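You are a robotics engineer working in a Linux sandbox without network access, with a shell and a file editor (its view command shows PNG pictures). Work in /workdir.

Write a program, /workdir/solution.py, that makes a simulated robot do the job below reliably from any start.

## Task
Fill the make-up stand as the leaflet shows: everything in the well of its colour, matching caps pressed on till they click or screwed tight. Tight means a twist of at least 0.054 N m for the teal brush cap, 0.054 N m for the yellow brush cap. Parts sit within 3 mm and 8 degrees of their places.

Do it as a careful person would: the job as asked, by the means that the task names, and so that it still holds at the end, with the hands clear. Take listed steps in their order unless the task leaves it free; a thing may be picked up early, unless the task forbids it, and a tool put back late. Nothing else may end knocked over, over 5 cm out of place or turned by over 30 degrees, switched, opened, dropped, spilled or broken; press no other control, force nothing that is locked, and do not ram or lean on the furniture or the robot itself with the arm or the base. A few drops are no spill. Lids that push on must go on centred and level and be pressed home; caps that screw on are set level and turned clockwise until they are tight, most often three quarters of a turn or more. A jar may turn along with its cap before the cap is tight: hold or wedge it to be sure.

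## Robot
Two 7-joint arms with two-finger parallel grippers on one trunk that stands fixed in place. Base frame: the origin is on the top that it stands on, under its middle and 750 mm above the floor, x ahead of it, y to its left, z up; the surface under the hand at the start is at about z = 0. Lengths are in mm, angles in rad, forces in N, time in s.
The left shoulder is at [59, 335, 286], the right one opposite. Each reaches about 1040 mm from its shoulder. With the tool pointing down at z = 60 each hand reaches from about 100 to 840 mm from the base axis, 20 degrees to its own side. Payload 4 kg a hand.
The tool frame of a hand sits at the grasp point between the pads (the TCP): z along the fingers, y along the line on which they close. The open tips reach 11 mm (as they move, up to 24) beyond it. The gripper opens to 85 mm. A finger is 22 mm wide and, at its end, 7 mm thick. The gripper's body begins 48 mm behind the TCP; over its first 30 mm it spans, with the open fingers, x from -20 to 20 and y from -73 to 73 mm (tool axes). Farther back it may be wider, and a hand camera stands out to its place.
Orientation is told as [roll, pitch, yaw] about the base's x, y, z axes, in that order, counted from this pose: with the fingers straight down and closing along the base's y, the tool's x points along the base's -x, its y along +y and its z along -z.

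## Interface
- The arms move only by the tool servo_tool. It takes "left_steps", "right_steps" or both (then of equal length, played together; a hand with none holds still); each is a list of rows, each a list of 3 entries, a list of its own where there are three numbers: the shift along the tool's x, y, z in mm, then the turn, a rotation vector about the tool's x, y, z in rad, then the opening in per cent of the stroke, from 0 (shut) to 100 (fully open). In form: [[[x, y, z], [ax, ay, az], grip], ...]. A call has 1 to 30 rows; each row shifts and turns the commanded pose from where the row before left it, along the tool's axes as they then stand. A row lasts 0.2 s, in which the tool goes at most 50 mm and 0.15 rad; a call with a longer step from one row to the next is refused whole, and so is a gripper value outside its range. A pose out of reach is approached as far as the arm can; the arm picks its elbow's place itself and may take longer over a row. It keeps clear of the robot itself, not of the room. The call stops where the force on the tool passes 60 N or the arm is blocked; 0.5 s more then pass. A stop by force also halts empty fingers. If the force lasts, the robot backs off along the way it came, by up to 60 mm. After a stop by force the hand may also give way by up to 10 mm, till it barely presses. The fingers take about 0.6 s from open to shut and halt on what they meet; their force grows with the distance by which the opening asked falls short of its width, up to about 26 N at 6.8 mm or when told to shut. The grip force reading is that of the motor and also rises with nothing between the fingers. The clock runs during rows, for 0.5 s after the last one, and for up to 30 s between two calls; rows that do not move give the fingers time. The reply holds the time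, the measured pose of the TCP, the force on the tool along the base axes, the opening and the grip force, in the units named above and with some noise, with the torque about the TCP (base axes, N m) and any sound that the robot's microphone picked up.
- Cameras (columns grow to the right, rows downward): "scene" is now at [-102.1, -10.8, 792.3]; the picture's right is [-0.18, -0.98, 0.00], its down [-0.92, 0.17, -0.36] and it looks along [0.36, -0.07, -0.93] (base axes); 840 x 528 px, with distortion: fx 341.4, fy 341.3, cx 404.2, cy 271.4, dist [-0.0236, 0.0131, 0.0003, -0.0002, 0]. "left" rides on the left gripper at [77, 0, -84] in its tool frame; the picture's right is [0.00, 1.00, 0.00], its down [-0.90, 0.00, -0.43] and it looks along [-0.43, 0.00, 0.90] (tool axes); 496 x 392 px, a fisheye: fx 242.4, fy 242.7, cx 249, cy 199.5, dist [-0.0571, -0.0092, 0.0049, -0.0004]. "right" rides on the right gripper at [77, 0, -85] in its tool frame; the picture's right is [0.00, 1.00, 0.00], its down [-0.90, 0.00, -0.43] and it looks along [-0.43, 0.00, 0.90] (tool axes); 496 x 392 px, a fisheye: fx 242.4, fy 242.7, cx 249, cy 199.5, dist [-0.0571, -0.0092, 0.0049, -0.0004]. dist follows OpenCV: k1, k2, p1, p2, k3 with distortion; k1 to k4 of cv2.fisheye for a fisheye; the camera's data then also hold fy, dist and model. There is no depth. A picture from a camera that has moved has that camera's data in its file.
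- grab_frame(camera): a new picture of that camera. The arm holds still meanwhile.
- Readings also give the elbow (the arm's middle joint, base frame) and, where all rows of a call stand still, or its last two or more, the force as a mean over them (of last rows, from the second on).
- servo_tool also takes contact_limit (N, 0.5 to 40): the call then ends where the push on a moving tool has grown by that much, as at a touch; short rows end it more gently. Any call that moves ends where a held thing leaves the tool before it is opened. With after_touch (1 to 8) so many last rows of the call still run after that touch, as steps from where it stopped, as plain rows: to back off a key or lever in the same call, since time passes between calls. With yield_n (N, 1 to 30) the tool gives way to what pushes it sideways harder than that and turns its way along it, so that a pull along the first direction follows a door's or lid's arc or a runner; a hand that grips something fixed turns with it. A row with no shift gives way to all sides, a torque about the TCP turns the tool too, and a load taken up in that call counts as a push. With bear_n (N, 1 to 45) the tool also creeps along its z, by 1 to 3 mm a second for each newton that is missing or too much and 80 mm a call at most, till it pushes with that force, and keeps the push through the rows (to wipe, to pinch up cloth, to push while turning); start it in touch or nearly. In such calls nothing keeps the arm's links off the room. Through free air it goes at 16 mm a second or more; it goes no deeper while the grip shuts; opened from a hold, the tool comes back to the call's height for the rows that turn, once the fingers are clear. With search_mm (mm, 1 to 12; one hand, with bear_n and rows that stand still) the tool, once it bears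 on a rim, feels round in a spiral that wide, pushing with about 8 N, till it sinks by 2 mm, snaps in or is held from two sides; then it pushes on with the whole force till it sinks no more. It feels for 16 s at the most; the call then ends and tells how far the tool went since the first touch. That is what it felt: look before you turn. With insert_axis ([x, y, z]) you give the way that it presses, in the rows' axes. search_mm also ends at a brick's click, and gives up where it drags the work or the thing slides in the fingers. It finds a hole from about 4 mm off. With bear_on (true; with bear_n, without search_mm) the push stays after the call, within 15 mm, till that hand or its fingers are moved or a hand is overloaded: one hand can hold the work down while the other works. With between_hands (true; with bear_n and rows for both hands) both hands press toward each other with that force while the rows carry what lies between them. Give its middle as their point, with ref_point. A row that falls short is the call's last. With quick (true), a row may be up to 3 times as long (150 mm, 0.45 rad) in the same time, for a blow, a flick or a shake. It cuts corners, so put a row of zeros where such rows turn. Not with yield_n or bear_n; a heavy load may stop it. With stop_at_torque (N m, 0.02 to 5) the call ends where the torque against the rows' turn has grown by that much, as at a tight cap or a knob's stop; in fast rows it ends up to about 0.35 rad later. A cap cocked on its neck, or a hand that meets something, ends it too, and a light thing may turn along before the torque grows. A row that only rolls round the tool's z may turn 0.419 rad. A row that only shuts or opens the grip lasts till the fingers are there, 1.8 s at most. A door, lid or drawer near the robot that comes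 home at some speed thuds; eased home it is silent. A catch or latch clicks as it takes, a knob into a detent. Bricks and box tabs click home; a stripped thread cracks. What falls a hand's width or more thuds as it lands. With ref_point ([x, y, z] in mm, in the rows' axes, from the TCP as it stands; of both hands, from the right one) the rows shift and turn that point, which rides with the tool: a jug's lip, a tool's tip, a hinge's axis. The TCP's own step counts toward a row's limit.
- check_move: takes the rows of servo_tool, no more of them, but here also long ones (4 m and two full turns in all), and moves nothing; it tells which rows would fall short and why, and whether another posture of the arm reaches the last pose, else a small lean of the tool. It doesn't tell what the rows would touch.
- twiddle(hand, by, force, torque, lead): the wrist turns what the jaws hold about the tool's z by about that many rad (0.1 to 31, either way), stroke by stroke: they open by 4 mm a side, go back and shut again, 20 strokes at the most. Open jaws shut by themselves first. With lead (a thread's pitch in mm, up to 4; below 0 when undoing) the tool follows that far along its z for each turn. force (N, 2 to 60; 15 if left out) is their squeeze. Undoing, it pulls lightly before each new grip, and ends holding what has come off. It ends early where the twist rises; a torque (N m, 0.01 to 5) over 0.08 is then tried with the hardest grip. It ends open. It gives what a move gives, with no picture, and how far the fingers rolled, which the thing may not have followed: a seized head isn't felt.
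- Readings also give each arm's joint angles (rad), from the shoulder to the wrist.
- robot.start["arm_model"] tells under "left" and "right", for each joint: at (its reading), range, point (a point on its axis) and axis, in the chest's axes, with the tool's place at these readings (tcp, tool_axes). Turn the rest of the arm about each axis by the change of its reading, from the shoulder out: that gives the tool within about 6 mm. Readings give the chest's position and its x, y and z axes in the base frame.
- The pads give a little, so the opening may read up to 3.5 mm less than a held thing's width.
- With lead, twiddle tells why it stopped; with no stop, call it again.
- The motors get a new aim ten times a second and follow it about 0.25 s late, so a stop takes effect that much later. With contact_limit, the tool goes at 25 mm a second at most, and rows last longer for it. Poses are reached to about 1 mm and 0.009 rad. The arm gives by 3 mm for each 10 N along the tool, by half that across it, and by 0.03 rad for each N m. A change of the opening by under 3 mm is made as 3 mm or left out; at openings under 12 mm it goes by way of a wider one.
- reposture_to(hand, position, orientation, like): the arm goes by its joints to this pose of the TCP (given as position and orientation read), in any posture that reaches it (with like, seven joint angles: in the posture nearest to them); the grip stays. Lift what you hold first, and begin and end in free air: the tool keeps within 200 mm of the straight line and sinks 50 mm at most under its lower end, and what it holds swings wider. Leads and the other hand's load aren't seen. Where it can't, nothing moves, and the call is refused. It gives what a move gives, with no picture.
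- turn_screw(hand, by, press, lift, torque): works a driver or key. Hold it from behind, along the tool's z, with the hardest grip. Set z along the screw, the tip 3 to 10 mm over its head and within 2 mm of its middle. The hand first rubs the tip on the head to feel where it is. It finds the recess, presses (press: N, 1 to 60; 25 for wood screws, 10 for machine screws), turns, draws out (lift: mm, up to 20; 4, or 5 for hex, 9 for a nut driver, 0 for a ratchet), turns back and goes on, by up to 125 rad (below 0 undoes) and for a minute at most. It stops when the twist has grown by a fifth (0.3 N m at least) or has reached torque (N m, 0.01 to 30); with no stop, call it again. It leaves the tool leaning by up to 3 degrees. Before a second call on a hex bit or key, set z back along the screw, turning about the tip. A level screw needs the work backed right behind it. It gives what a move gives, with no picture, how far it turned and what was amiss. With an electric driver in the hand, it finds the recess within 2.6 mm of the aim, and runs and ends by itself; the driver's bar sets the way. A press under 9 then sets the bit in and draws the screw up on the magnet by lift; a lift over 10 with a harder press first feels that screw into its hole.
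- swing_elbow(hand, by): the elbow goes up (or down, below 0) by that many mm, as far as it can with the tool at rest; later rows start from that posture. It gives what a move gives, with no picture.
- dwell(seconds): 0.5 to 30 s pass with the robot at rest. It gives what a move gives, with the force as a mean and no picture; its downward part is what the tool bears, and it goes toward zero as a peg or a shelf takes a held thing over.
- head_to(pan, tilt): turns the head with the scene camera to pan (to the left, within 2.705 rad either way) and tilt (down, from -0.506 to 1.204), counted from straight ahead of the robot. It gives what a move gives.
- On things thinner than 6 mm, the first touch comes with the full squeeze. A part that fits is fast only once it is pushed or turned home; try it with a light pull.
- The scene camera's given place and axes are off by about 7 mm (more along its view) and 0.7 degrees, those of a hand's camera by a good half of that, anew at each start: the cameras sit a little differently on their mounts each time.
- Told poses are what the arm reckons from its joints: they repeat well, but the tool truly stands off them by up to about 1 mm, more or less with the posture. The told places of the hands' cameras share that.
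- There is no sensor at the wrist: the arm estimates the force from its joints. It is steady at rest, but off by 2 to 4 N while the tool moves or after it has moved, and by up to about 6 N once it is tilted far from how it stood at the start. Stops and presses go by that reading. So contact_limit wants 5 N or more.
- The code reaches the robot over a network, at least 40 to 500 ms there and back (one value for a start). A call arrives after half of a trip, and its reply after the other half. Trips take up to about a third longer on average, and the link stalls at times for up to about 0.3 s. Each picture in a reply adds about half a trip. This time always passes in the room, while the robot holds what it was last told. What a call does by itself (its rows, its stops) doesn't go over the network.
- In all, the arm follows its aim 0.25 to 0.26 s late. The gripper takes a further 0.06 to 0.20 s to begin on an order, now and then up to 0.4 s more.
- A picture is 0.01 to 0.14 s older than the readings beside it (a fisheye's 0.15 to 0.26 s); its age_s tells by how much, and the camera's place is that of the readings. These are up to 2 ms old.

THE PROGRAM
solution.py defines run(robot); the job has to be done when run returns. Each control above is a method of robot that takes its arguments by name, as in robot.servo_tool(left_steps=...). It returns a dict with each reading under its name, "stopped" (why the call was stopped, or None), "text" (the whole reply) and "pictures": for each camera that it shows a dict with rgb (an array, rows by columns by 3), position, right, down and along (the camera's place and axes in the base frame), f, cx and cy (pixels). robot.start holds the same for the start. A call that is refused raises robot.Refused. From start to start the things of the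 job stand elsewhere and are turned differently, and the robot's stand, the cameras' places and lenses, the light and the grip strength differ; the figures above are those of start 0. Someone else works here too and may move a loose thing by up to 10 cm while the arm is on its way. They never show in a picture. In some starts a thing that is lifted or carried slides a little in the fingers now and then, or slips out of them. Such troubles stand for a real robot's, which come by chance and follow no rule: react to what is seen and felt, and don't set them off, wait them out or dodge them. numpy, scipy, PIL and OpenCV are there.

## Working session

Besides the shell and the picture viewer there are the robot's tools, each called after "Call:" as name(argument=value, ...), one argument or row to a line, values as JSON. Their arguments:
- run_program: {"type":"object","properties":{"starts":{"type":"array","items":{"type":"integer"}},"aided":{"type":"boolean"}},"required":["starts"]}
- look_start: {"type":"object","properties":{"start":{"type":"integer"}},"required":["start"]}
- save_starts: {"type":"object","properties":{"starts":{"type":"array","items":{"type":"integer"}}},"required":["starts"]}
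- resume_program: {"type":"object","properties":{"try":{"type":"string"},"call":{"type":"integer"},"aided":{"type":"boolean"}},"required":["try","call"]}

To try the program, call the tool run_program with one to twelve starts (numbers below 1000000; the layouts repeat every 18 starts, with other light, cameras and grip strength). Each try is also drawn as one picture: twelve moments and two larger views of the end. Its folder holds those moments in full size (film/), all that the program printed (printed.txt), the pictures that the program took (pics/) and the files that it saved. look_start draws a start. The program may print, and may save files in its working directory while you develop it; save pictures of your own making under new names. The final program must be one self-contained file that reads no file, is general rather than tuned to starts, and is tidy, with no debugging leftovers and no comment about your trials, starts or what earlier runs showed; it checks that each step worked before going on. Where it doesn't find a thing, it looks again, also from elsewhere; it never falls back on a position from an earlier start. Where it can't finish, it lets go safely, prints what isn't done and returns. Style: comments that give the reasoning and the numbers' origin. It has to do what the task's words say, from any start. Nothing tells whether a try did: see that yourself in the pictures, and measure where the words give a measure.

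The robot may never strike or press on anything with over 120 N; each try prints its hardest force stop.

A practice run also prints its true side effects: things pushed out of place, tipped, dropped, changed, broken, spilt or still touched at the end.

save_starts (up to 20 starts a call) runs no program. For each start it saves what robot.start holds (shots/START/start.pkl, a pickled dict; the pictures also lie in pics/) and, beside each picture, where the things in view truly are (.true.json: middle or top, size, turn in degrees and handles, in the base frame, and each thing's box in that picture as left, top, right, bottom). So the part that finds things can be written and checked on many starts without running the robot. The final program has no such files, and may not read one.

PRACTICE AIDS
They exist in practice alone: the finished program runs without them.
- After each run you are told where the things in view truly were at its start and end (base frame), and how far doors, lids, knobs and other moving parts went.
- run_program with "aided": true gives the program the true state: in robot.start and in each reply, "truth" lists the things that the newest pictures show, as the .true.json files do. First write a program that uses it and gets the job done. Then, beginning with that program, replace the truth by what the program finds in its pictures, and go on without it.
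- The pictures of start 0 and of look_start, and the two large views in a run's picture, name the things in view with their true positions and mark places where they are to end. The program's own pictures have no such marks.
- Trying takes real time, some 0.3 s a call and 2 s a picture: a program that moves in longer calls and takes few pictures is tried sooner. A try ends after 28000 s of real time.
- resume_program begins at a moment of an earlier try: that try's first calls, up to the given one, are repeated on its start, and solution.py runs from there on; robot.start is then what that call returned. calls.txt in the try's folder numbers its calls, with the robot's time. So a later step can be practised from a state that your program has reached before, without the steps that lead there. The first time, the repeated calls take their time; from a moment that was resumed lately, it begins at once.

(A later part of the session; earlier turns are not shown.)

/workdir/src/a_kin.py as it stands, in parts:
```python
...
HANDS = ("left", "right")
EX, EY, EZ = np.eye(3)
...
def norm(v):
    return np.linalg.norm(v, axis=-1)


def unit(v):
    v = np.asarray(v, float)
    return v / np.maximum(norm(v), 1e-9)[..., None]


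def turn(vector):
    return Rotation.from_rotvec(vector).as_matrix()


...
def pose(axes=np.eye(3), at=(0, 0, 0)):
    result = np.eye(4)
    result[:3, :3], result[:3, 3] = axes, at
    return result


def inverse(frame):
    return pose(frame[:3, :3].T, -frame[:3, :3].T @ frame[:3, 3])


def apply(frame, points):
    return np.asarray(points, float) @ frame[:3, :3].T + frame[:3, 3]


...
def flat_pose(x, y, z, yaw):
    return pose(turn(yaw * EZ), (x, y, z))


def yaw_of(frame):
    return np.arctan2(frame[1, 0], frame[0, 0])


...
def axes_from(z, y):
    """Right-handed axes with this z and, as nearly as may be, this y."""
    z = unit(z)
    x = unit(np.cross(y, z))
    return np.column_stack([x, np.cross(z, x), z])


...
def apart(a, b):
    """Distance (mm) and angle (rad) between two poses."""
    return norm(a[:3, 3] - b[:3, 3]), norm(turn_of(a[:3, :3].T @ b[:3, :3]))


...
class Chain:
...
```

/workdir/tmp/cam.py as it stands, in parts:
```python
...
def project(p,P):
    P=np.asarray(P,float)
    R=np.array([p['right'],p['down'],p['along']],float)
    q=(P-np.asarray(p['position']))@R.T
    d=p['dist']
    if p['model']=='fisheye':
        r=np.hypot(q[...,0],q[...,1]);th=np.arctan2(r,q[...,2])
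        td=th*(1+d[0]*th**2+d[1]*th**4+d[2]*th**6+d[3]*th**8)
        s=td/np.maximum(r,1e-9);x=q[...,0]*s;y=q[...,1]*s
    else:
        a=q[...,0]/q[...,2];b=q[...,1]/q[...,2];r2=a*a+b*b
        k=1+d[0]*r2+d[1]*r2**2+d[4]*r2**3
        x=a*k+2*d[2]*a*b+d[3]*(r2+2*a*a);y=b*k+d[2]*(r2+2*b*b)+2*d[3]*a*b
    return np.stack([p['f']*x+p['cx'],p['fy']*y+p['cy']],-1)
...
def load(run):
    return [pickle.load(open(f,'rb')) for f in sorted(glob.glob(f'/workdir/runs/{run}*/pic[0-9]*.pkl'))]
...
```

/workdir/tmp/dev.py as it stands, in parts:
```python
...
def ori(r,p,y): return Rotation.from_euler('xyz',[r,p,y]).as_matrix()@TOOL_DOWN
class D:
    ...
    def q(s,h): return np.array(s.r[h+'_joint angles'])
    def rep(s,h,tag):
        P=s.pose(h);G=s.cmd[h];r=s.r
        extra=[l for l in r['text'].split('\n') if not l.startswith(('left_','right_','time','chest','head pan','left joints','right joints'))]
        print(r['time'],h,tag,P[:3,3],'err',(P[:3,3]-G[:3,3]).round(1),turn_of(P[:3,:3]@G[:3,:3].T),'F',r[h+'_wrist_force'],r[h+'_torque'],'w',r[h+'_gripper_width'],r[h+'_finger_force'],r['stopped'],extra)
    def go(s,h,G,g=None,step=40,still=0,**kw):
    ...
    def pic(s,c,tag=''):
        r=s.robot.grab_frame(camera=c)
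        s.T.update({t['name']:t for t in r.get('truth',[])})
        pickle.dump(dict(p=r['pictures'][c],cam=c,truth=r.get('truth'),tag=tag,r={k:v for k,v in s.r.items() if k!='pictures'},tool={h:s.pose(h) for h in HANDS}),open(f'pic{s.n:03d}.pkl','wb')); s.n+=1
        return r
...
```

View /workdir/tmp/m.png

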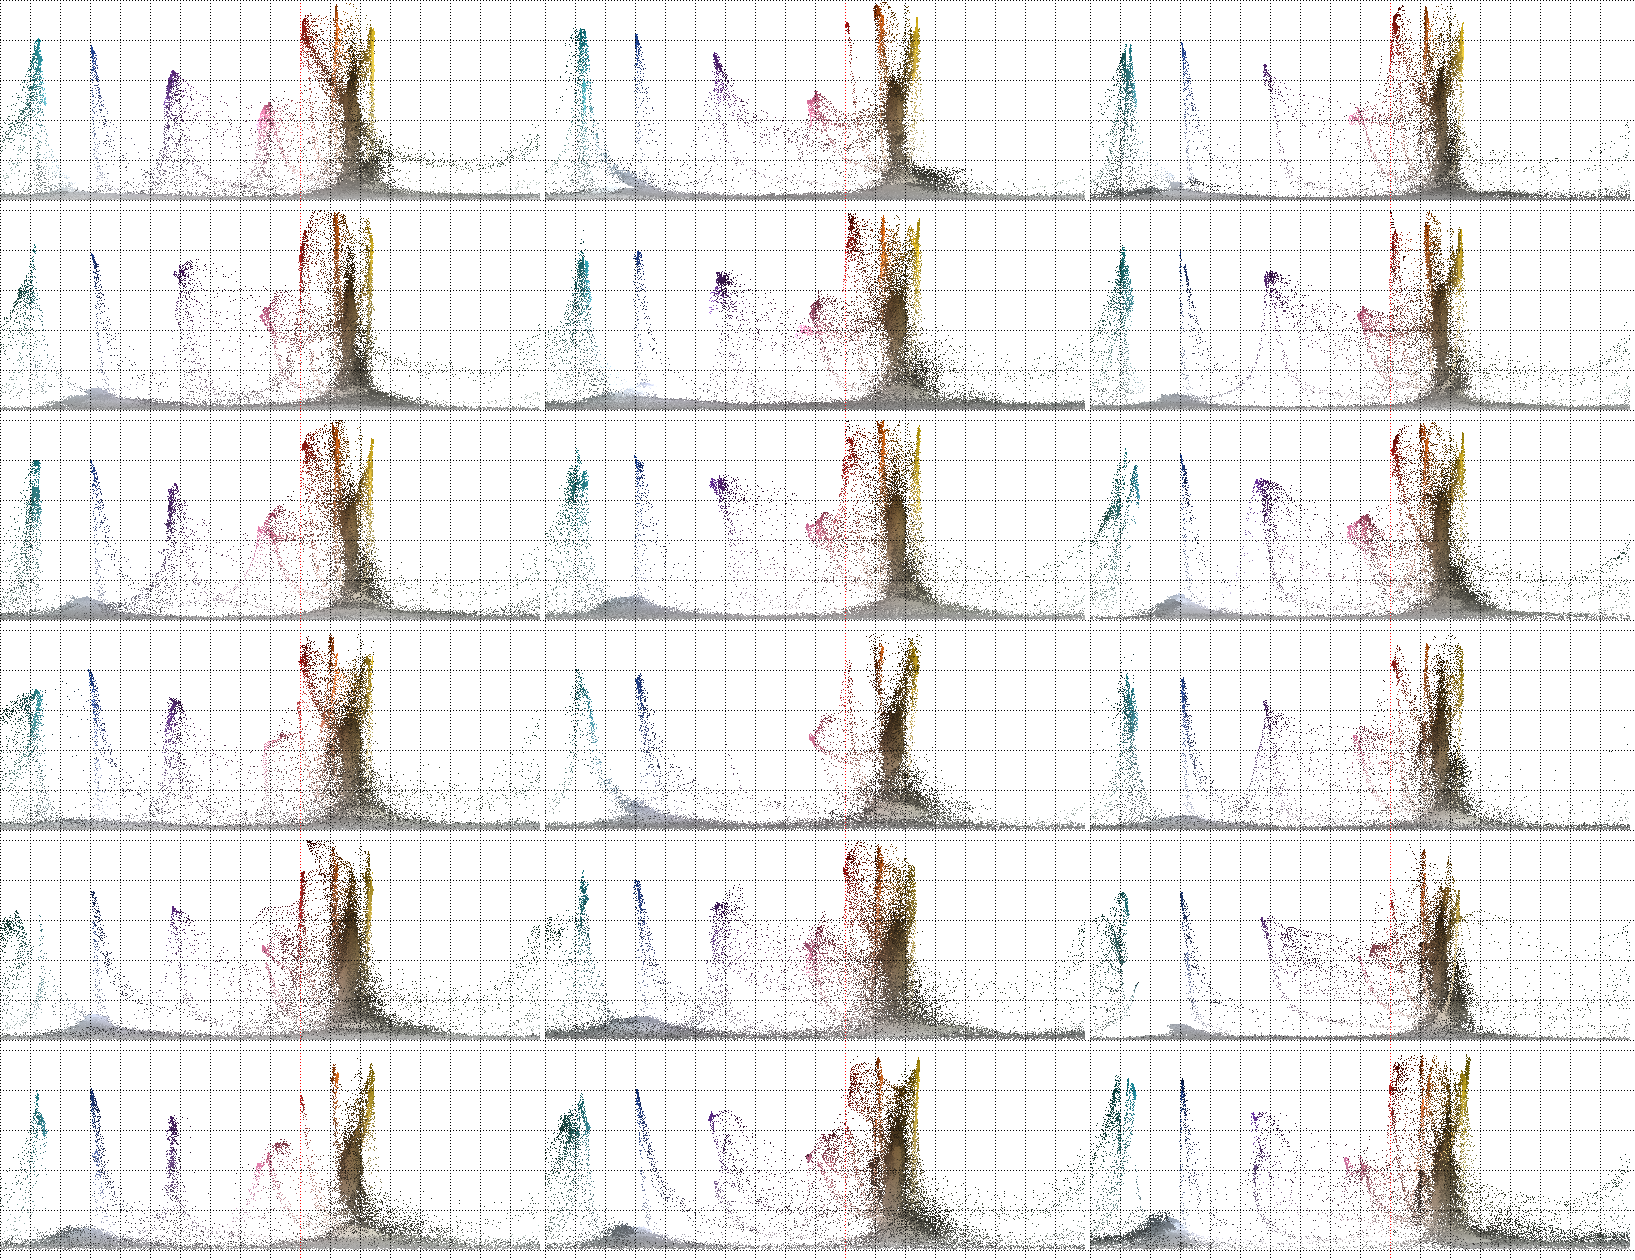

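View /workdir/tmp/m1.png

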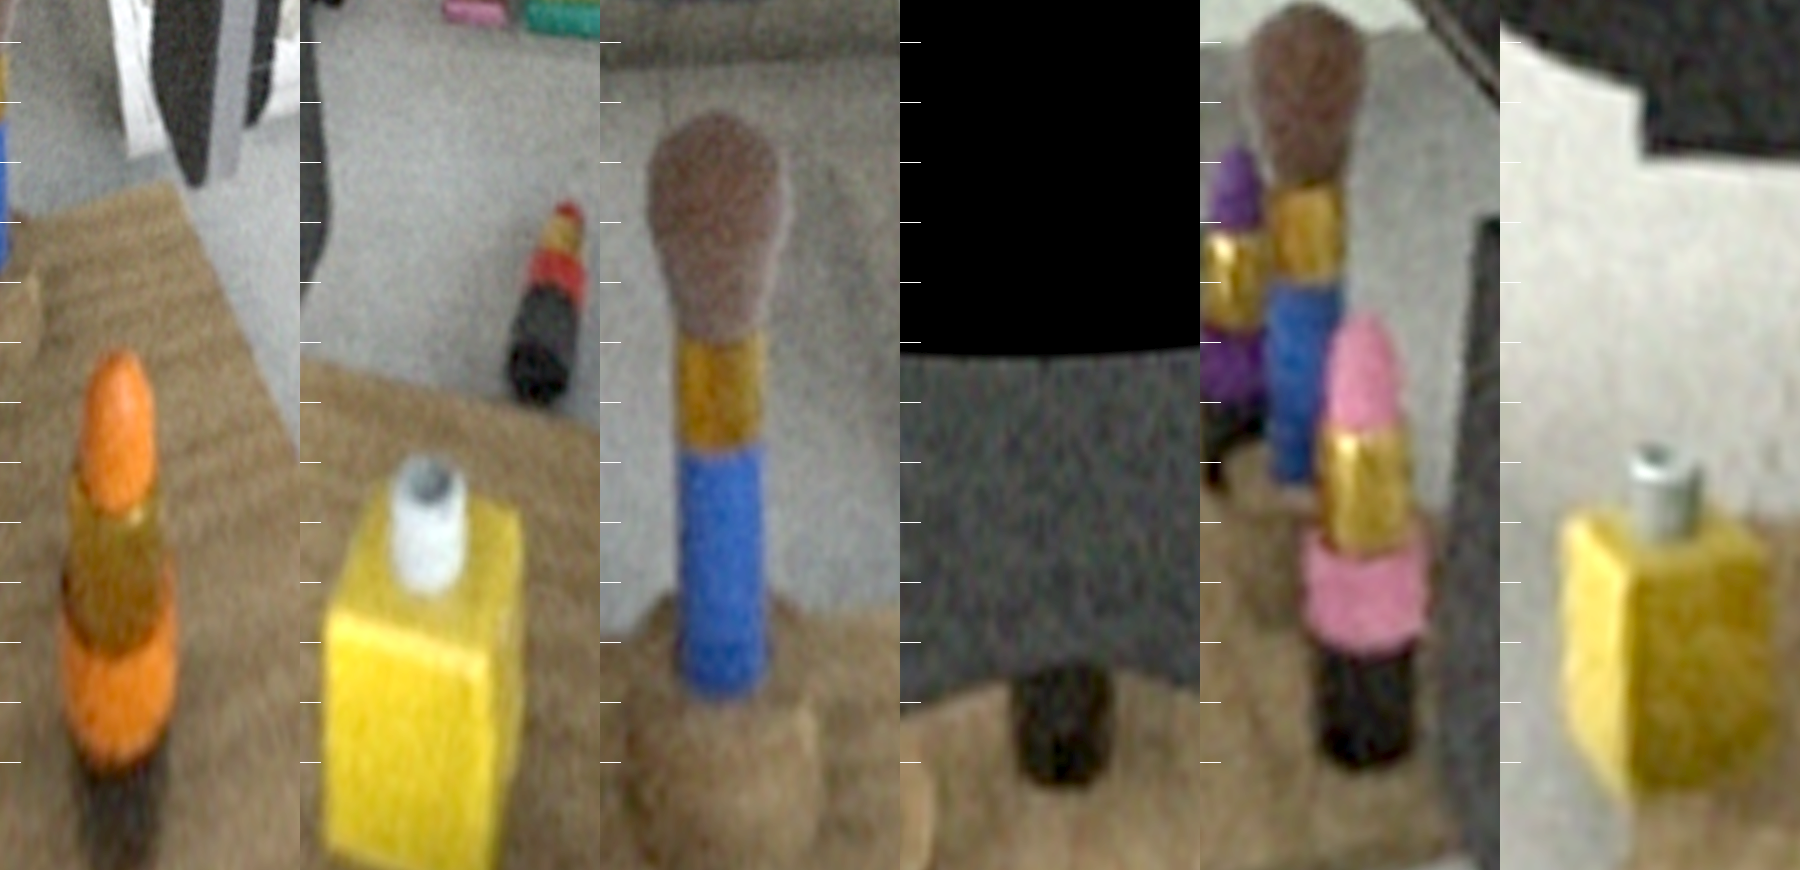

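```bash
cd /workdir/src; cat > b_things.py <<'E'
from a_kin import *
# ---------------------------------------------------------------------------------------------
# The things. Their sizes are measured in calibrated close-ups. A part's frame has its origin in
# the middle of its foot (of a cap: of its mouth) and z toward the end that is up in the stand.
# ---------------------------------------------------------------------------------------------

def round_piece(paint, *rings, at=(0, 0)):
    """A convex piece through rings of (height, radius), as (paint, corner points)."""
    angles = np.arange(24) * np.pi / 12
    return paint, np.array([(at[0] + r * np.cos(a), at[1] + r * np.sin(a), z)
                            for z, r in rings for a in angles])


def box_piece(paint, half, low, high, at=(0, 0)):
    return paint, np.array([(at[0] + i * half[0], at[1] + j * half[1], z)
                            for i in (-1, 1) for j in (-1, 1) for z in (low, high)], float)


# "own" stands for the part's colour.
SHAPES = {
    "nail polish": [box_piece("own", (14, 14), 0, 38), round_piece("white", (38, 6), (50, 6)),
                    round_piece("hole", (50.01, 4))],
    "brush cap": [round_piece("own", (0, 10), (36, 10)), round_piece("hole", (-0.01, 6.5)),
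                  round_piece("white", (-13, 1.5), (-0.02, 1.5)),
                  round_piece("own", (-22, 1), (-17, 2), (-13, 1.7))],
    "lipstick": [round_piece("black", (0, 8), (2, 9), (22, 9)), round_piece("own", (22, 9.5), (36, 9.5)),
                 round_piece("gold", (36, 7.5), (54, 7.5)),
                 round_piece("own", (54, 6), (63, 6), (69, 4.5), (72, 2))],
    "lipstick cap": [round_piece("own", (0, 10), (44, 10)), round_piece("hole", (-0.01, 8))],
    "blusher brush": [round_piece("own", (0, 7), (64, 7)), round_piece("gold", (64, 7), (80, 7)),
                      round_piece("hair", (80, 7), (100, 12), (108, 10), (114, 3))],
}
STAND_TOP, STAND_HALF = 30.0, (105, 60)
# For each colour: what goes into its well, the well's middle and the middle of the dot beside it.
WELLS = {
    "teal": ("nail polish", (-56, 34), (-85, 34)),
    "yellow": ("nail polish", (56, 34), (85, 34)),
    "pink": ("lipstick", (-75, -22), (-75, -45.3)),
    "red": ("lipstick", (-25, -22), (-25, -45.3)),
    "purple": ("lipstick", (25, -22), (25, -45.3)),
    "orange": ("lipstick", (75, -22), (75, -45.3)),
    "blue": ("blusher brush", (0, 42), (0, 20.7)),
}
DOT_RADIUS = 8.0


class Thing:
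    """Something made of convex pieces, with a pose. The lowest `sunk` mm of it are out of sight."""

    def __init__(self, name, pieces, frame=None):
        self.name, self.pieces, self.frame, self.sunk = name, pieces, frame, None
        corners = np.vstack([points for _, points in pieces])
        self.low, self.high = corners.min(0), corners.max(0)

    def middle(self, frame=None):
        return apply(self.frame if frame is None else frame, (self.low + self.high) / 2)


class Part(Thing):
    def __init__(self, colour, kind):
        super().__init__(f"{colour} {kind}",
                         [(colour if paint == "own" else paint, points) for paint, points in SHAPES[kind]])
        self.colour, self.kind = colour, kind


def make_stand():
    pieces = [box_piece("plain", STAND_HALF, 0, STAND_TOP)]
    for colour, (_, _, dot) in WELLS.items():
        pieces.append(round_piece(colour, (STAND_TOP + 0.2, DOT_RADIUS), at=dot))
    return Thing("stand", pieces)
E
cat > c_view.py <<'E'
from b_things import *
# ---------------------------------------------------------------------------------------------
# Pictures
# ---------------------------------------------------------------------------------------------

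# Hue (degrees) and saturation, each with its spread, as measured in white-balanced pictures.
PAINTS = {
    "teal": (182, 9, 0.70, 0.15), "blue": (222, 6, 0.75, 0.13), "purple": (278, 11, 0.62, 0.14),
    "pink": (339, 7, 0.44, 0.09), "red": (2, 5, 0.84, 0.13), "orange": (23, 3.5, 0.89, 0.11),
    "yellow": (47, 3.5, 0.84, 0.14), "wood": (34, 4, 0.50, 0.13), "grey": (0, 1e4, 0.0, 0.11),
}


def ramp(value, low, high):
    return np.clip((value - low) / (high - low), 0, 1)


def sample(image, pixels, outside=0.0):
    """Bilinear look-up at pixels of any shape."""
    flat = np.asarray(pixels, np.float32).reshape(-1, 2)
    rows = np.resize(flat, (len(flat) // 1024 + 1, 1024, 2))
    found = cv2.remap(image, rows, None, cv2.INTER_LINEAR, borderValue=outside)
    return found.reshape((-1,) + image.shape[2:])[:len(flat)].reshape(np.shape(pixels)[:-1] + image.shape[2:])


class View:
    """A picture with its camera. `doubt` is how far (mm) things may be from where it shows them."""

    def __init__(self, picture, mount, doubt):
        self.lens, self.doubt = picture, doubt
        self.told = pose(axes_from(picture["along"], picture["down"]), picture["position"])
        self.frame = self.told @ mount
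        rgb = picture["rgb"].astype(np.float32)
        smooth = cv2.GaussianBlur(rgb, (0, 0), 0.8)
        # The table, the stand and the wall are grey or white and fill most of any picture.
        bright = smooth.max(2)
        white = np.median(smooth[(smooth.min(2) >= 0.7 * bright) & (bright >= np.median(bright))], 0)
        self.rgb = rgb / white
        self.hsv = cv2.cvtColor(smooth / white, cv2.COLOR_RGB2HSV)
        self.usable = np.ones(bright.shape, np.uint8)
        if picture["model"] == "fisheye":       # black outside a circle as wide as the picture
            rows, columns = np.indices(bright.shape)
            self.usable[np.hypot(columns - picture["cx"], rows - picture["cy"]) > 0.485 * bright.shape[1]] = 0
        self.paints = self.classify()

    def classify(self):
        """For each paint, how likely each pixel shows it. Dark pixels tell little, being noisy."""
        hue, saturation, value = cv2.split(self.hsv)
        chroma, noise = value * saturation, 0.02
        logs = []
        for mean_hue, hue_spread, mean_saturation, saturation_spread in PAINTS.values():
            off = np.radians((hue - mean_hue + 180) % 360 - 180)
            logs.append(-0.5 * ((chroma * off) ** 2 / (noise ** 2 + (chroma * (hue_spread / 57.3)) ** 2)
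                                + (chroma - value * mean_saturation) ** 2
                                / (noise ** 2 + (value * saturation_spread) ** 2)))
        odds = np.exp(logs - np.max(logs, 0))
        odds[-2:] *= 2                          # most of a picture is board or table
        odds[:-2] *= ramp(chroma, 0.05, 0.12)
        paints = dict(zip(PAINTS, odds / (odds.sum(0) + 1e-3)))
        paints["gold"] = ramp(14 - abs(hue - 46), 0, 6) * ramp(saturation, 0.5, 0.7) * ramp(value, 0.15, 0.25)
        paints["black"] = ramp(-value, -0.42, -0.25) * ramp(-chroma, -0.16, -0.08)
        paints["white"] = paints["grey"] * ramp(value, 0.3, 0.5)
        closed = cv2.morphologyEx(value, cv2.MORPH_CLOSE, np.ones((21, 21), np.uint8))
        paints["hole"] = ramp(1 - value / (closed + 0.02), 0.2, 0.5)
        return paints

    def project(self, points):
        x, y, z = np.moveaxis((np.asarray(points, float) - self.frame[:3, 3]) @ self.frame[:3, :3], -1, 0)
        k = self.lens["dist"]
        if self.lens["model"] == "fisheye":
            radius = np.hypot(x, y) + 1e-9
            angle = np.minimum(np.arctan2(radius, z), 1.6)
            square = angle ** 2
            scale = angle * (1 + square * (k[0] + square * (k[1] + square * (k[2] + square * k[3])))) / radius
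            x, y = x * scale, y * scale
        else:
            x, y = x / np.maximum(z, 1), y / np.maximum(z, 1)
            square = x * x + y * y
            scale = 1 + square * (k[0] + square * (k[1] + square * k[4])) + 2 * (k[2] * y + k[3] * x)
            x, y = x * scale + k[3] * square, y * scale + k[2] * square
        return np.stack([self.lens["f"] * x + self.lens["cx"], self.lens["fy"] * y + self.lens["cy"]], -1)

    def scale(self, point):
        """Pixels to the mm at this point."""
        return self.lens["f"] / norm(point - self.frame[:3, 3])

    def shows(self, points):
        return sample(self.usable, self.project(points)) > 0

    def rim(self, points):
        """Points about 2 px apart round the outline of a convex piece, and its direction there."""
        rays = points - self.frame[:3, 3]
        local = rays @ axes_from(unit(rays).mean(0), self.frame[:3, 1])
        plane = self.lens["f"] * local[:, :2] / np.maximum(local[:, 2:], 1)
        hull = cv2.convexHull(plane.astype(np.float32), returnPoints=False)[:, 0]
        hull = np.append(hull, hull[0])
        way = np.append(0, np.cumsum(norm(np.diff(plane[hull], axis=0)) + 1e-9))
        count = int(np.clip(way[-1] / 2, 12, 160))
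        side, share = np.divmod(np.interp((np.arange(count) + 0.5) * way[-1] / count, way, np.arange(len(way))), 1)
        start, end = points[hull[side.astype(int)]], points[hull[side.astype(int) + 1]]
        return start + share[:, None] * (end - start), unit(end - start)

    def fill(self, image, rim, value):
        cv2.fillPoly(image, [np.rint(self.project(rim) * 16).astype(np.int32)], value, shift=4)

    def rims(self, thing, frame):
        """(paint, outline, direction) of a thing's pieces, the farthest first. They are stacked along z."""
        eye = apply(inverse(frame), self.frame[:3, 3])[2]
        result = []
        for paint, points in sorted(thing.pieces, key=lambda piece: min(eye - piece[1][:, 2].min(),
                                                                        piece[1][:, 2].max() - eye)):
            if thing.sunk is not None:
                if points[:, 2].max() <= thing.sunk:
                    continue
                points = np.maximum(points, (-np.inf, -np.inf, thing.sunk))
            result.append((paint, *self.rim(apply(frame, points))))
        return result

    def open_to(self, point, others):
        """The usable pixels, less those of the others that are nearer than this point."""
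        hidden = np.zeros_like(self.usable)
        for other in others:
            if point is None or self.scale(other.middle()) > self.scale(point):
                for _, rim, _ in self.rims(other, other.frame):
                    self.fill(hidden, rim, 1)
        return self.usable & (1 - cv2.dilate(hidden, np.ones((3, 3), np.uint8)))

    def match(self, thing, frame, mask):
        """Areas (mm2) of the thing at this pose: that with the right paint less the wrong, and all of it."""
        rims = self.rims(thing, frame)
        labels = np.zeros_like(mask)
        for number, (_, rim, _) in enumerate(rims, 1):
            self.fill(labels, rim, number)
        x, y, w, h = cv2.boundingRect(labels)
        box = np.s_[y:y + h, x:x + w]
        labels = labels[box] * mask[box]
        gain = area = 0.0
        for number, (paint, _, _) in enumerate(rims, 1):
            if paint in self.paints:
                seen = self.paints[paint][box][labels == number]
                weight = 1.0 if paint in PAINTS else 0.5
                gain += weight * (2 * seen - 1).sum()
                area += weight * seen.size
        return np.array([gain, area]) / self.scale(thing.middle(frame)) ** 2

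    def edges(self, thing, frame, mask, reach):
        """Outline points (in the thing's frame), the edges found within `reach` px of them, and normals."""
        covered = 1 - mask
        steps = np.arange(-reach - 2, reach + 2.1, 0.5)
        found = [(np.zeros((0, 3)), np.zeros((0, 2)), np.zeros((0, 2)))]
        for paint, rim, direction in reversed(self.rims(thing, frame)):
            pixels = self.project(rim)
            along = unit(self.project(rim + 0.1 * direction) - pixels)
            normal = along[:, ::-1] * (1, -1)
            free = sample(covered, pixels[:, None] + normal[:, None] * [[-2], [0], [1]], 1).max(1) == 0
            self.fill(covered, rim, 1)
            if paint not in self.paints or paint == "hole" or not free.any():
                continue
            rim, pixels, along, normal = rim[free], pixels[free], along[free], normal[free]
            lines = pixels[:, None] + normal[:, None] * steps[:, None]
            rgb = np.mean([sample(self.rgb, lines + s * along[:, None]) for s in (-1, 0, 1)], 0)
            if paint in PAINTS:                 # shadows change the brightness, so go by the colour
                rgb -= 0.75 * rgb.mean(2, keepdims=True)
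            inside = sample(self.paints[paint], lines)
            change = norm(rgb[:, 2:] - rgb[:, :-2])
            worth = change[:, 3:-3] * np.maximum(inside[:, :-8] - inside[:, 8:], 0)
            best = np.argmax(worth * np.exp(-0.5 * (steps[4:-4] / reach) ** 2), 1)
            rows, near = np.arange(len(best))[:, None], best[:, None] + np.arange(7)
            weight = np.maximum(change[rows, near] - 0.5 * change[rows, near].max(1, keepdims=True), 1e-9)
            offset = (weight * steps[near + 1]).sum(1) / weight.sum(1)
            good = worth[rows[:, 0], best] > 0.02
            found.append((apply(inverse(frame), rim[good]), (pixels + normal * offset[:, None])[good], normal[good]))
        return [np.vstack(column) for column in zip(*found)]


def nudged(frame, step, about):
    """The pose shifted by step[:3] and turned by step[3:] about a point."""
    spin = turn(step[3:6])
    return pose(spin @ frame[:3, :3], about + step[:3] + spin @ (frame[:3, 3] - about))


def fit(thing, frame, views, masks, prior, reaches=(6, 4, 2.5, 2)):
    """Move a thing until its outlines lie on the edges in the views.

    prior(frame) tells how far a pose is from what else is known, in standard deviations. Each view
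    may be shifted by its doubt, and blur may swell its outlines by a fraction of a pixel.
    """
    probes = np.diag([0.01] * 3 + [1e-4] * 3)
    for reach in reaches:
        matches = [(view, *view.edges(thing, frame, mask, reach)) for view, mask in zip(views, masks)]
        matches = [m for m in matches if len(m[1]) >= 8]
        if not matches:
            break
        about = thing.middle(frame)

        def misfit(trial):
            return np.concatenate([((view.project(apply(trial, points)) - edge) * normal).sum(1)
                                   for view, points, edge, normal in matches] + [prior(trial)])

        error = misfit(frame)
        slopes = np.zeros((len(error), 6 + 3 * len(matches)))
        for i, probe in enumerate(probes):
            slopes[:, i] = (misfit(nudged(frame, probe, about)) - error) / probe[i]
        count, leeway = 0, [10.0] * 3 + [0.3] * 3
        for i, (view, _, _, normal) in enumerate(matches):
            slopes[count:count + len(normal), 6 + 3 * i:9 + 3 * i] = np.column_stack([normal, np.ones(len(normal))])
            leeway += [view.doubt * view.scale(about)] * 2 + [0.15]
            count += len(normal)
        step, weight = np.zeros(len(leeway)), np.ones(len(error))
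        for tolerance in (reach, reach / 2, reach / 4, reach / 4):      # stray edges lose their say
            weight[:count] = 2.0 / (1 + ((error + slopes @ step)[:count] / tolerance) ** 2)
            weighted = slopes.T * weight
            step = -np.linalg.solve(weighted @ slopes + np.diag(np.power(leeway, -2.0)), weighted @ error)
        frame = nudged(frame, step, about)
    return frame


def no_prior(_):
    return np.zeros(0)


def find_stand(view):
    """The stand's rough pose from its coloured dots, or None. Parts in it may hide some of them."""
    cell = 2.0
    grid = np.stack(np.meshgrid(np.arange(-40, 640, cell), np.arange(-440, 440, cell), STAND_TOP, indexing="ij"), -1)
    pixels = view.project(grid[:, :, 0])
    spread = np.hypot(*np.mgrid[-7:8, -7:8]) * cell
    disc, ring = (k / k.sum() for k in (spread < DOT_RADIUS - 1, abs(spread - DOT_RADIUS - 4) < 1.5))
    around = cv2.filter2D(sample(view.paints["white"], pixels), -1, ring)
    dots = {colour: cv2.dilate(cv2.filter2D(sample(view.paints[colour], pixels), -1, disc) * around, np.ones((3, 3)))
            for colour in WELLS}
    edge = int(100 / cell)
    rows, columns = np.array(around.shape) - 2 * edge
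    best, frame = 1.8, None                     # better than two whole dots could be by chance
    for yaw in np.radians(np.arange(0, 360, 2)):
        total = 0
        for colour, (_, _, dot) in WELLS.items():
            i, j = np.rint(turn(yaw * EZ)[:2, :2] @ dot / cell).astype(int) + edge
            total = total + dots[colour][i:i + rows, j:j + columns]
        _, score, _, (j, i) = cv2.minMaxLoc(cv2.blur(total, (3, 3)))
        if score > best:
            best, frame = score, flat_pose(*grid[i + edge, j + edge, 0, :2], 0, yaw)
    return frame
E
cd ../tmp; cat > t5.py <<'E'
import sys,time;sys.path.insert(0,'../src')
from c_view import *
import cam
np.set_printoptions(precision=2,suppress=True,linewidth=150)
D=cam.load('004');st=make_stand()
def tw(x): return pose(turn(np.array(x[3:6])/1000),x[:3])
for h in HANDS:
    V=[];E=[]
    for d in D:
        if d['tag']=='stand' and d['cam']==h:
            t0=time.time();v=View(d['p'],np.eye(4),0.01);t1=time.time();f=find_stand(v);t2=time.time()
            f=fit(st,f,[v],[v.usable],no_prior);e=v.edges(st,f,v.usable,2)
            r=((v.project(apply(f,e[0]))-e[1])*e[2]).sum(1)
            print(h,f[:3,3],np.degrees(yaw_of(f)).round(2),f[:2,2]*1000,len(r),r.mean().round(2),r.std().round(2),np.diff([t0,t1,t2,time.time()]))
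            V.append(v);E.append(e)
    n=len(V);dots=np.array([w[2] for w in WELLS.values()])
    def res(x):
        S=flat_pose(x[6],x[7],0,x[8]);out=[]
        dd=np.c_[x[9+6*n:].reshape(7,2),np.zeros(7)]
        for i,(v,e) in enumerate(zip(V,E)):
            k=x[9+6*i:15+6*i]
            v.frame=nudged(v.told@tw(x),k*[1,1,1,1e-3,1e-3,1e-3],v.told[:3,3])
            idx=norm(e[0][:,None,:2]-dots).argmin(1)
            r=((v.project(apply(S,e[0]+dd[idx]))-e[1])*e[2]).sum(1)
            out+=[(r-r.mean())/.3,k/[.4,.4,.4,1,1,1]]
        return np.concatenate(out+[dd.ravel()/.1])
    x=np.zeros(9+6*n+14);x[6:9]=f[0,3],f[1,3],yaw_of(f)
    s=least_squares(res,x);x=s.x
    print('mount',x[:6],'stand',x[6:8],np.degrees(x[8]),s.fun.std());print(x[9:9+6*n].reshape(n,6));print(x[9+6*n:])
    np.save(f'mount9{h}.npy',tw(x))
E
python3 t5.py
```

```text
left [264.34  -0.3    0.74] -74.68 [1.98 1.53] 177 -0.27 0.19 [0.12 0.15 0.03]
left [263.85   0.01  -0.49] -74.7 [-0.52 -2.24] 193 -0.36 0.16 [0.09 0.15 0.03]
left [265.13   3.47   0.68] -74.75 [5.36 3.85] 192 -0.34 0.15 [0.09 0.14 0.03]
left [265.15   4.02  -0.34] -74.77 [0.67 0.13] 172 -0.28 0.14 [0.09 0.15 0.03]
left [268.18   3.34   0.54] -74.7 [4.56 0.89] 166 -0.28 0.3 [0.09 0.16 0.02]
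left [267.18  -1.11   0.76] -74.74 [ 3.57 -1.92] 176 -0.31 0.2 [0.09 0.16 0.02]
mount [ 1.19  2.58  0.87  1.24  1.04 -3.81] stand [266.63   1.3 ] -74.49559094595192 0.5766104460334874
[[-0.17  0.15  0.09  0.02 -0.32 -0.7 ]
 [ 0.18  0.   -0.02 -0.28 -0.84  0.14]
 [-0.06  0.05 -0.16  0.76 -0.27  0.27]
 [-0.02 -0.2   0.14 -0.31 -0.03  0.74]
 [ 0.07  0.07  0.13 -0.16 -0.31 -0.68]
 [ 0.   -0.07 -0.02 -0.64 -0.55  0.21]]
[ 0.04 -0.04 -0.05 -0.06  0.02 -0.05  0.02 -0.02 -0.01 -0.04 -0.03 -0.02  0.01  0.23]
right [266.9   -0.94   1.57] -73.96 [6.87 2.23] 177 -0.29 0.15 [0.07 0.15 0.03]
right [266.11  -0.87   2.06] -73.99 [5.69 2.88] 192 -0.38 0.17 [0.07 0.15 0.03]
right [269.32   3.     1.89] -73.87 [2.17 3.17] 193 -0.37 0.2 [0.07 0.19 0.04]
right [269.87   1.64   1.99] -74.09 [-6.29  5.75] 173 -0.32 0.19 [0.09 0.18 0.03]
right [266.14   5.47   2.06] -73.9 [0.25 0.51] 193 -0.36 0.14 [0.07 0.15 0.02]
right [263.4    0.05   1.7 ] -73.94 [ 6.32 -3.89] 192 -0.34 0.14 [0.07 0.16 0.02]
mount [ 2.94 -2.15  1.77 -4.86  0.87  6.98] stand [266.29   2.14] -74.31288996099853 0.4894366826184966
[[ 0.18 -0.16  0.22  0.23 -0.23  0.61]
 [-0.05 -0.13 -0.01 -0.55 -0.88  0.33]
 [-0.09  0.1  -0.06 -0.71 -0.63 -1.22]
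 [-0.12  0.04  0.03  0.52  0.42  0.45]
 [ 0.07 -0.05 -0.27 -0.04 -0.57 -0.35]
 [-0.    0.2   0.1   0.48 -0.3   0.21]]
[ 0.04 -0.04 -0.04 -0.08  0.02 -0.06  0.02 -0.04 -0.02 -0.01 -0.06  0.    0.05  0.22]
```

```bash
cd /workdir/tmp; sed -i 's/-45.3/-45.25/g; s/(0, 20.7)/(0, 21)/; s/DOT_RADIUS = 8.0/DOT_RADIUS = 8.25/' ../src/b_things.py; cat > t6.py <<'E'
import sys,time;sys.path.insert(0,'../src')
from c_view import *
import b_things as bt
import cam
np.set_printoptions(precision=2,suppress=True,linewidth=150)
D=cam.load('004');st=make_stand()
V=[View(d['p'],np.load(f"mount9{d['cam']}.npy"),0.4) for d in D if d['tag'] not in('early','grip','')]
acc=[]
U,W=np.meshgrid(np.arange(-110,110,.1),np.arange(-65,65,.1))
for d in D:
    if d['tag']=='stand':
        v=View(d['p'],np.eye(4),.01);f=fit(st,find_stand(v),[v],[v.usable],no_prior)
        acc.append(sample(v.rgb.mean(2),v.project(apply(f,np.stack([U,W,U*0+30],-1)))))
m=np.median(acc,0)
for th in (.6,.8):
  n,lab,stt,cen=cv2.connectedComponentsWithStats((m<th*np.median(m)).astype(np.uint8))
  for c,(k,w,_) in WELLS.items():
    l=lab[int((w[1]+65)*10),int((w[0]+110)*10)];print(c,cen[l]/10-(110,65),np.sqrt(stt[l,4]/100/(1 if 'nail' in k else np.pi/4)).round(2),end='; ')
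  print()
T={t['name']:t for d in D for t in d['truth']}
def tframe(p,t):
    a=np.radians(t['yaw']);k=np.radians(t['tilt'])
    R=turn(a*EZ)@turn(k*EY)
    return pose(R,np.array(t['centre'])-R@((p.low+p.high)/2))
P=[]
for n,t in T.items():
    c,k=n.split(' ',1)
    if k in SHAPES: p=Part(c,k);p.frame=tframe(p,t);P.append(p);p.sunk=24 if c=='blue' else None
ims=[]
for p in P:
    vs=[v for v in V if v.shows(p.middle())]
    ms=[v.open_to(p.middle(),[o for o in P if o is not p]+[]) for v in vs]
    for m_ in ms: m_[235:,:170]=0;m_[235:,320:]=0;m_[340:]=0
    p.frame=fit(p,p.frame,vs,ms,no_prior,(4,3,2,2))
    print(p.name,p.middle()-T[p.name]['centre'],np.degrees(np.arccos(p.frame[2,2])).round(1))
    E=[v.edges(p,p.frame,m_,2.5) for v,m_ in zip(vs,ms)]
    # shape residuals: radial and axial corrections by height
    A=[];
    for v,e in zip(vs,E):
        if len(e[0])<10: continue
        r=lambda X:((v.project(apply(p.frame,X))-e[1])*e[2]).sum(1)
        r0=r(e[0]);A.append(np.c_[e[0][:,2],norm(e[0][:,:2]) if 'nail' not in p.kind else np.where(norm(e[0][:,:2])>10,14,6),r0,r(e[0]+unit(e[0]*(1,1,0)))-r0,r(e[0]+EZ)-r0])
    A=np.vstack(A);out=[]
    for paint,pts in p.pieces:
        if paint in('hole','hair'):continue
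        for z in np.unique(pts[:,2]):
            rr=abs(pts[pts[:,2]==z][:,0]).max();k=(abs(A[:,0]-z)<.3)&(abs(A[:,1]-rr)<.25)
            if k.sum()>15: out.append(f"z{z:g}r{rr:g}:{least_squares(lambda x:np.r_[A[k,2]+A[k,3:]@x,x*.3],[0,0],loss='cauchy',f_scale=.4).x}")
        k=(A[:,0]>pts[:,2].min()+2)&(A[:,0]<pts[:,2].max()-2)
        if k.sum():out.append(f'side {-np.median(A[k,2]/A[k,3]):.2f} |')
    print('    ',*out)
    for i in np.argsort([-len(e[0]) for e in E])[:2]:
        v=vs[i];c=v.project(p.middle());s=200/(v.scale(p.middle())*(p.high[2]-p.low[2]+10))
        M=np.array([[s,0,110-s*c[0]],[0,s,110-s*c[1]]]);o=cam.bright(cv2.warpAffine(v.rgb,M,(220,220),flags=cv2.INTER_CUBIC),190)
        for u in v.project(apply(p.frame,E[i][0])): cv2.circle(o,tuple(int(round(x)) for x in (u-c)*s+110),0,(0,255,0))
        ims.append(o)
cv2.imwrite('m.png',cam.grid(ims,7))
E
python3 t6.py
```

```text
teal [-56.02  33.42] 28.48; yellow [55.98 33.66] 28.92; pink [-74.71 -22.38] 20.37; red [-24.94 -22.29] 20.23; purple [ 24.74 -22.37] 20.34; orange [ 74.49 -22.36] 20.36; blue [-0.04 41.18] 15.78; 
teal [-56.03  33.84] 29.87; yellow [56.03 33.93] 30.21; pink [-74.85 -22.47] 21.57; red [-24.95 -22.42] 21.39; purple [ 24.81 -22.49] 21.48; orange [ 74.68 -22.45] 21.6; blue [-0.02 41.19] 17.02; 
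pink lipstick [ 0.06 -1.07  0.31] 0.1
     z0r8:[0.67 1.13] z2r9:[-1.11 -2.54] side -0.25 | z22r9.5:[-0.55 -0.37] side 0.07 | z36r7.5:[ 0.12 -0.76] side -0.36 | z54r6:[-0.42  0.97] side -0.08 |
red lipstick [ 0.66  1.06 -0.79] 0.8
     z0r8:[0.94 1.36] z2r9:[-0.66 -1.07] side -0.43 | z22r9.5:[-0.   0.1] side -0.13 | z36r7.5:[-0.78 -0.31] side -0.37 | z54r6:[0.07 1.11] side -0.26 |
purple lipstick [ 0.12 -1.69  1.09] 1.9
     z0r8:[0.27 0.33] side 0.37 | z22r9.5:[ 0.15 -0.21] side 0.44 | z36r7.5:[-0.31 -0.26] side 0.02 | side -0.65 |
orange lipstick [ 0.34 -0.21  0.14] 0.1
     z0r8:[0.63 0.76] z2r9:[-0.6  -1.28] side -0.40 | z22r9.5:[-0.26 -0.32] side -0.10 | z36r7.5:[ 0.65 -0.06] side 0.05 | z54r6:[0.23 0.94] side -0.25 |
teal nail polish [ 0.71  1.01 -0.76] 19.8
     z0r14:[0.67 0.32] side -1.16 |
yellow nail polish [ 0.13  4.59 -2.14] 2.6
     z0r14:[0.12 1.33] z38r14:[-1.23 -0.94] side -0.47 | z38r6:[-0.2   1.08] side -0.20 |
blue blusher brush [-1.71 -4.17  1.71] 3.5
     z64r7:[-0.21 -0.18] side -0.07 | z64r7:[-0.21 -0.18] side 0.59 |
pink lipstick cap [-1.21  0.28 -1.04] 1.4
     z0r10:[0.18 0.85] z44r10:[-0.28  0.16] side 0.20 |
red lipstick cap [-1.4   0.22 -0.85] 1.1
     z0r10:[-0.19  0.35] z44r10:[-0.14 -0.75] side -0.05 |
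purple lipstick cap [-1.44  1.02  0.27] 1.4
     z0r10:[0.02 0.54] z44r10:[-0.18 -1.67] side -0.05 |
orange lipstick cap [9.61 1.97 9.64] 75.3
     side 0.42 |
teal brush cap [-1.13 -1.54 -3.1 ] 71.2
     z0r10:[-0.53 -0.11] side -0.02 | side -0.08 |
yellow brush cap [-3.98  6.39  5.55] 146.6
     z36r10:[-1.72  3.28] side -0.33 | side -3.58 |
```

View /workdir/tmp/m.png

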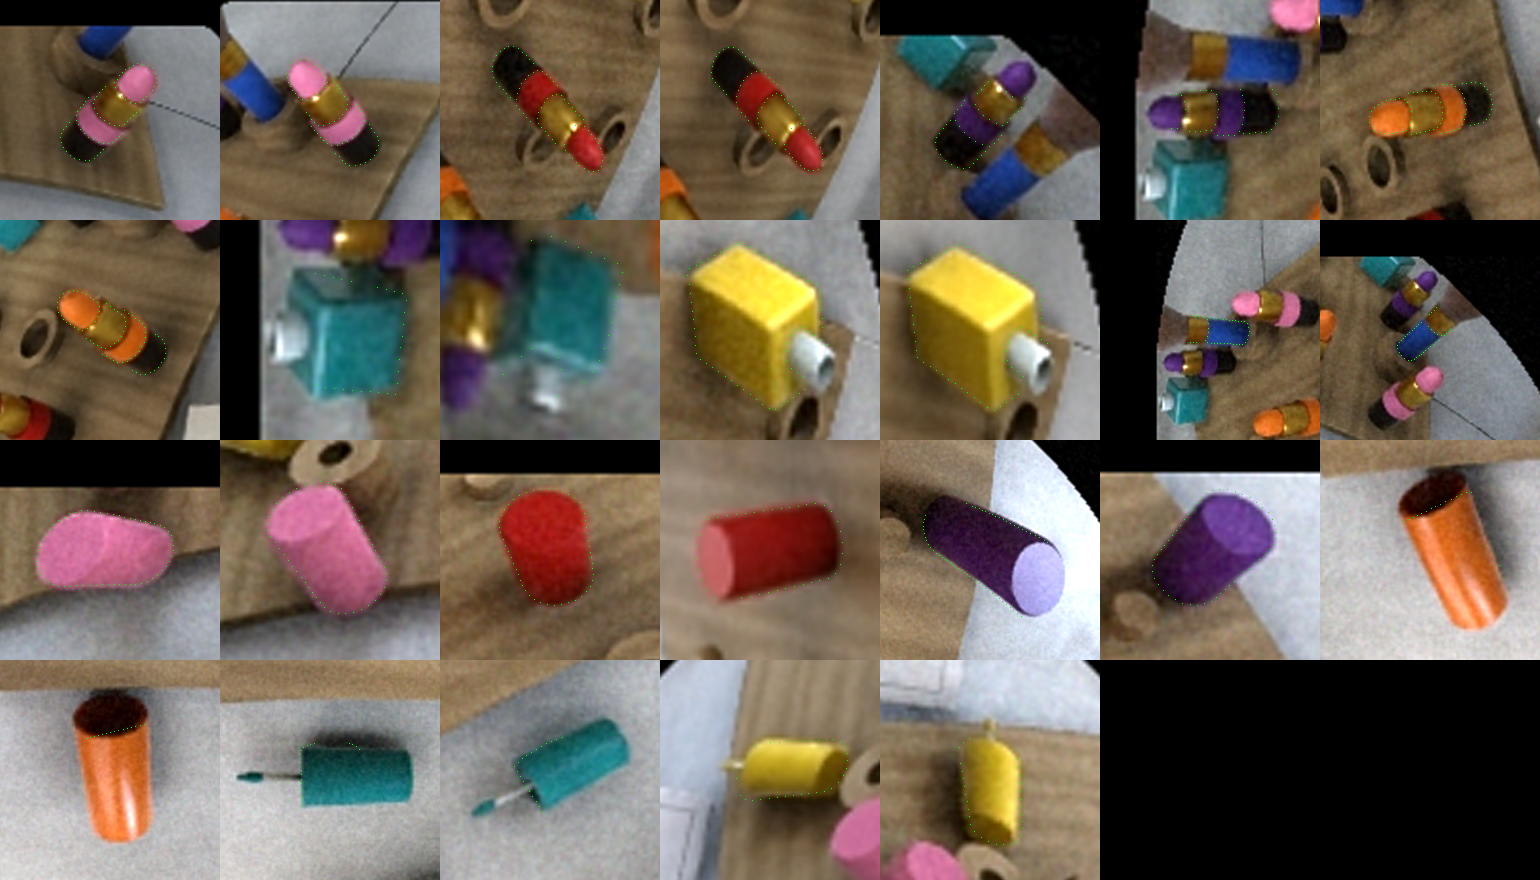

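```bash
cd /workdir; sed -i 's/, -22), /, -22.4), /; s/(0, 42)/(0, 41.2)/' src/b_things.py
cat src/a_kin.py tmp/dev.py > solution.py; cat >> solution.py <<'E'
def run(robot):
    d=D(robot); d.rep=lambda h,t: (d.r['stopped'] or apart(d.pose(h),d.cmd[h])[0]>3) and print(h,d.cmd[h][:3,3],d.r['stopped'],d.pose(h)[:3,3])
    c=np.array(d.T['make-up stand']['centre'])*(1,1,0)
    b=np.array(d.T['blue blusher brush']['centre'])*(1,1,0)+(-75,30,0)
    for h,B,s in (('left',b,1),('right',b-500*EY,-1)):
        for eye,pitch in [((120,-30*s,330),.6),((0,60*s,290),.45),((-110,-60*s,300),.3)]:
            R=ori(0,pitch,0)
            d.go(h,pose(R,B+eye-R@np.array([77,0,-84])));d.pic(h,'board')
        d.go(h,pose(ori(0,0,0),B+(20,0,300)))
    for h,B,s in (('right',b-500*EY,-1),('left',b,1)):
        d.go(h,pose(ori(0,0,0),c+150*EZ));d.pic(h,'stand')
        sg=-np.sign(d.q(h)[6])*d.ch[h].signs[6]
        for i in range(2):
            d.r=robot.servo_tool(**{h+'_steps':[[[0,0,0],[0,0,.41*sg],100]]*5+[[[0,0,0],[0,0,0],100]]});d.cmd[h]=d.cmd[h]@pose(turn(2.05*sg*EZ));d.rep(h,'');d.pic(h,'stand')
        if h=='right': d.go(h,pose(d.cmd[h][:3,:3],B+(20,0,300)))
E
```

```text
(no output)
```

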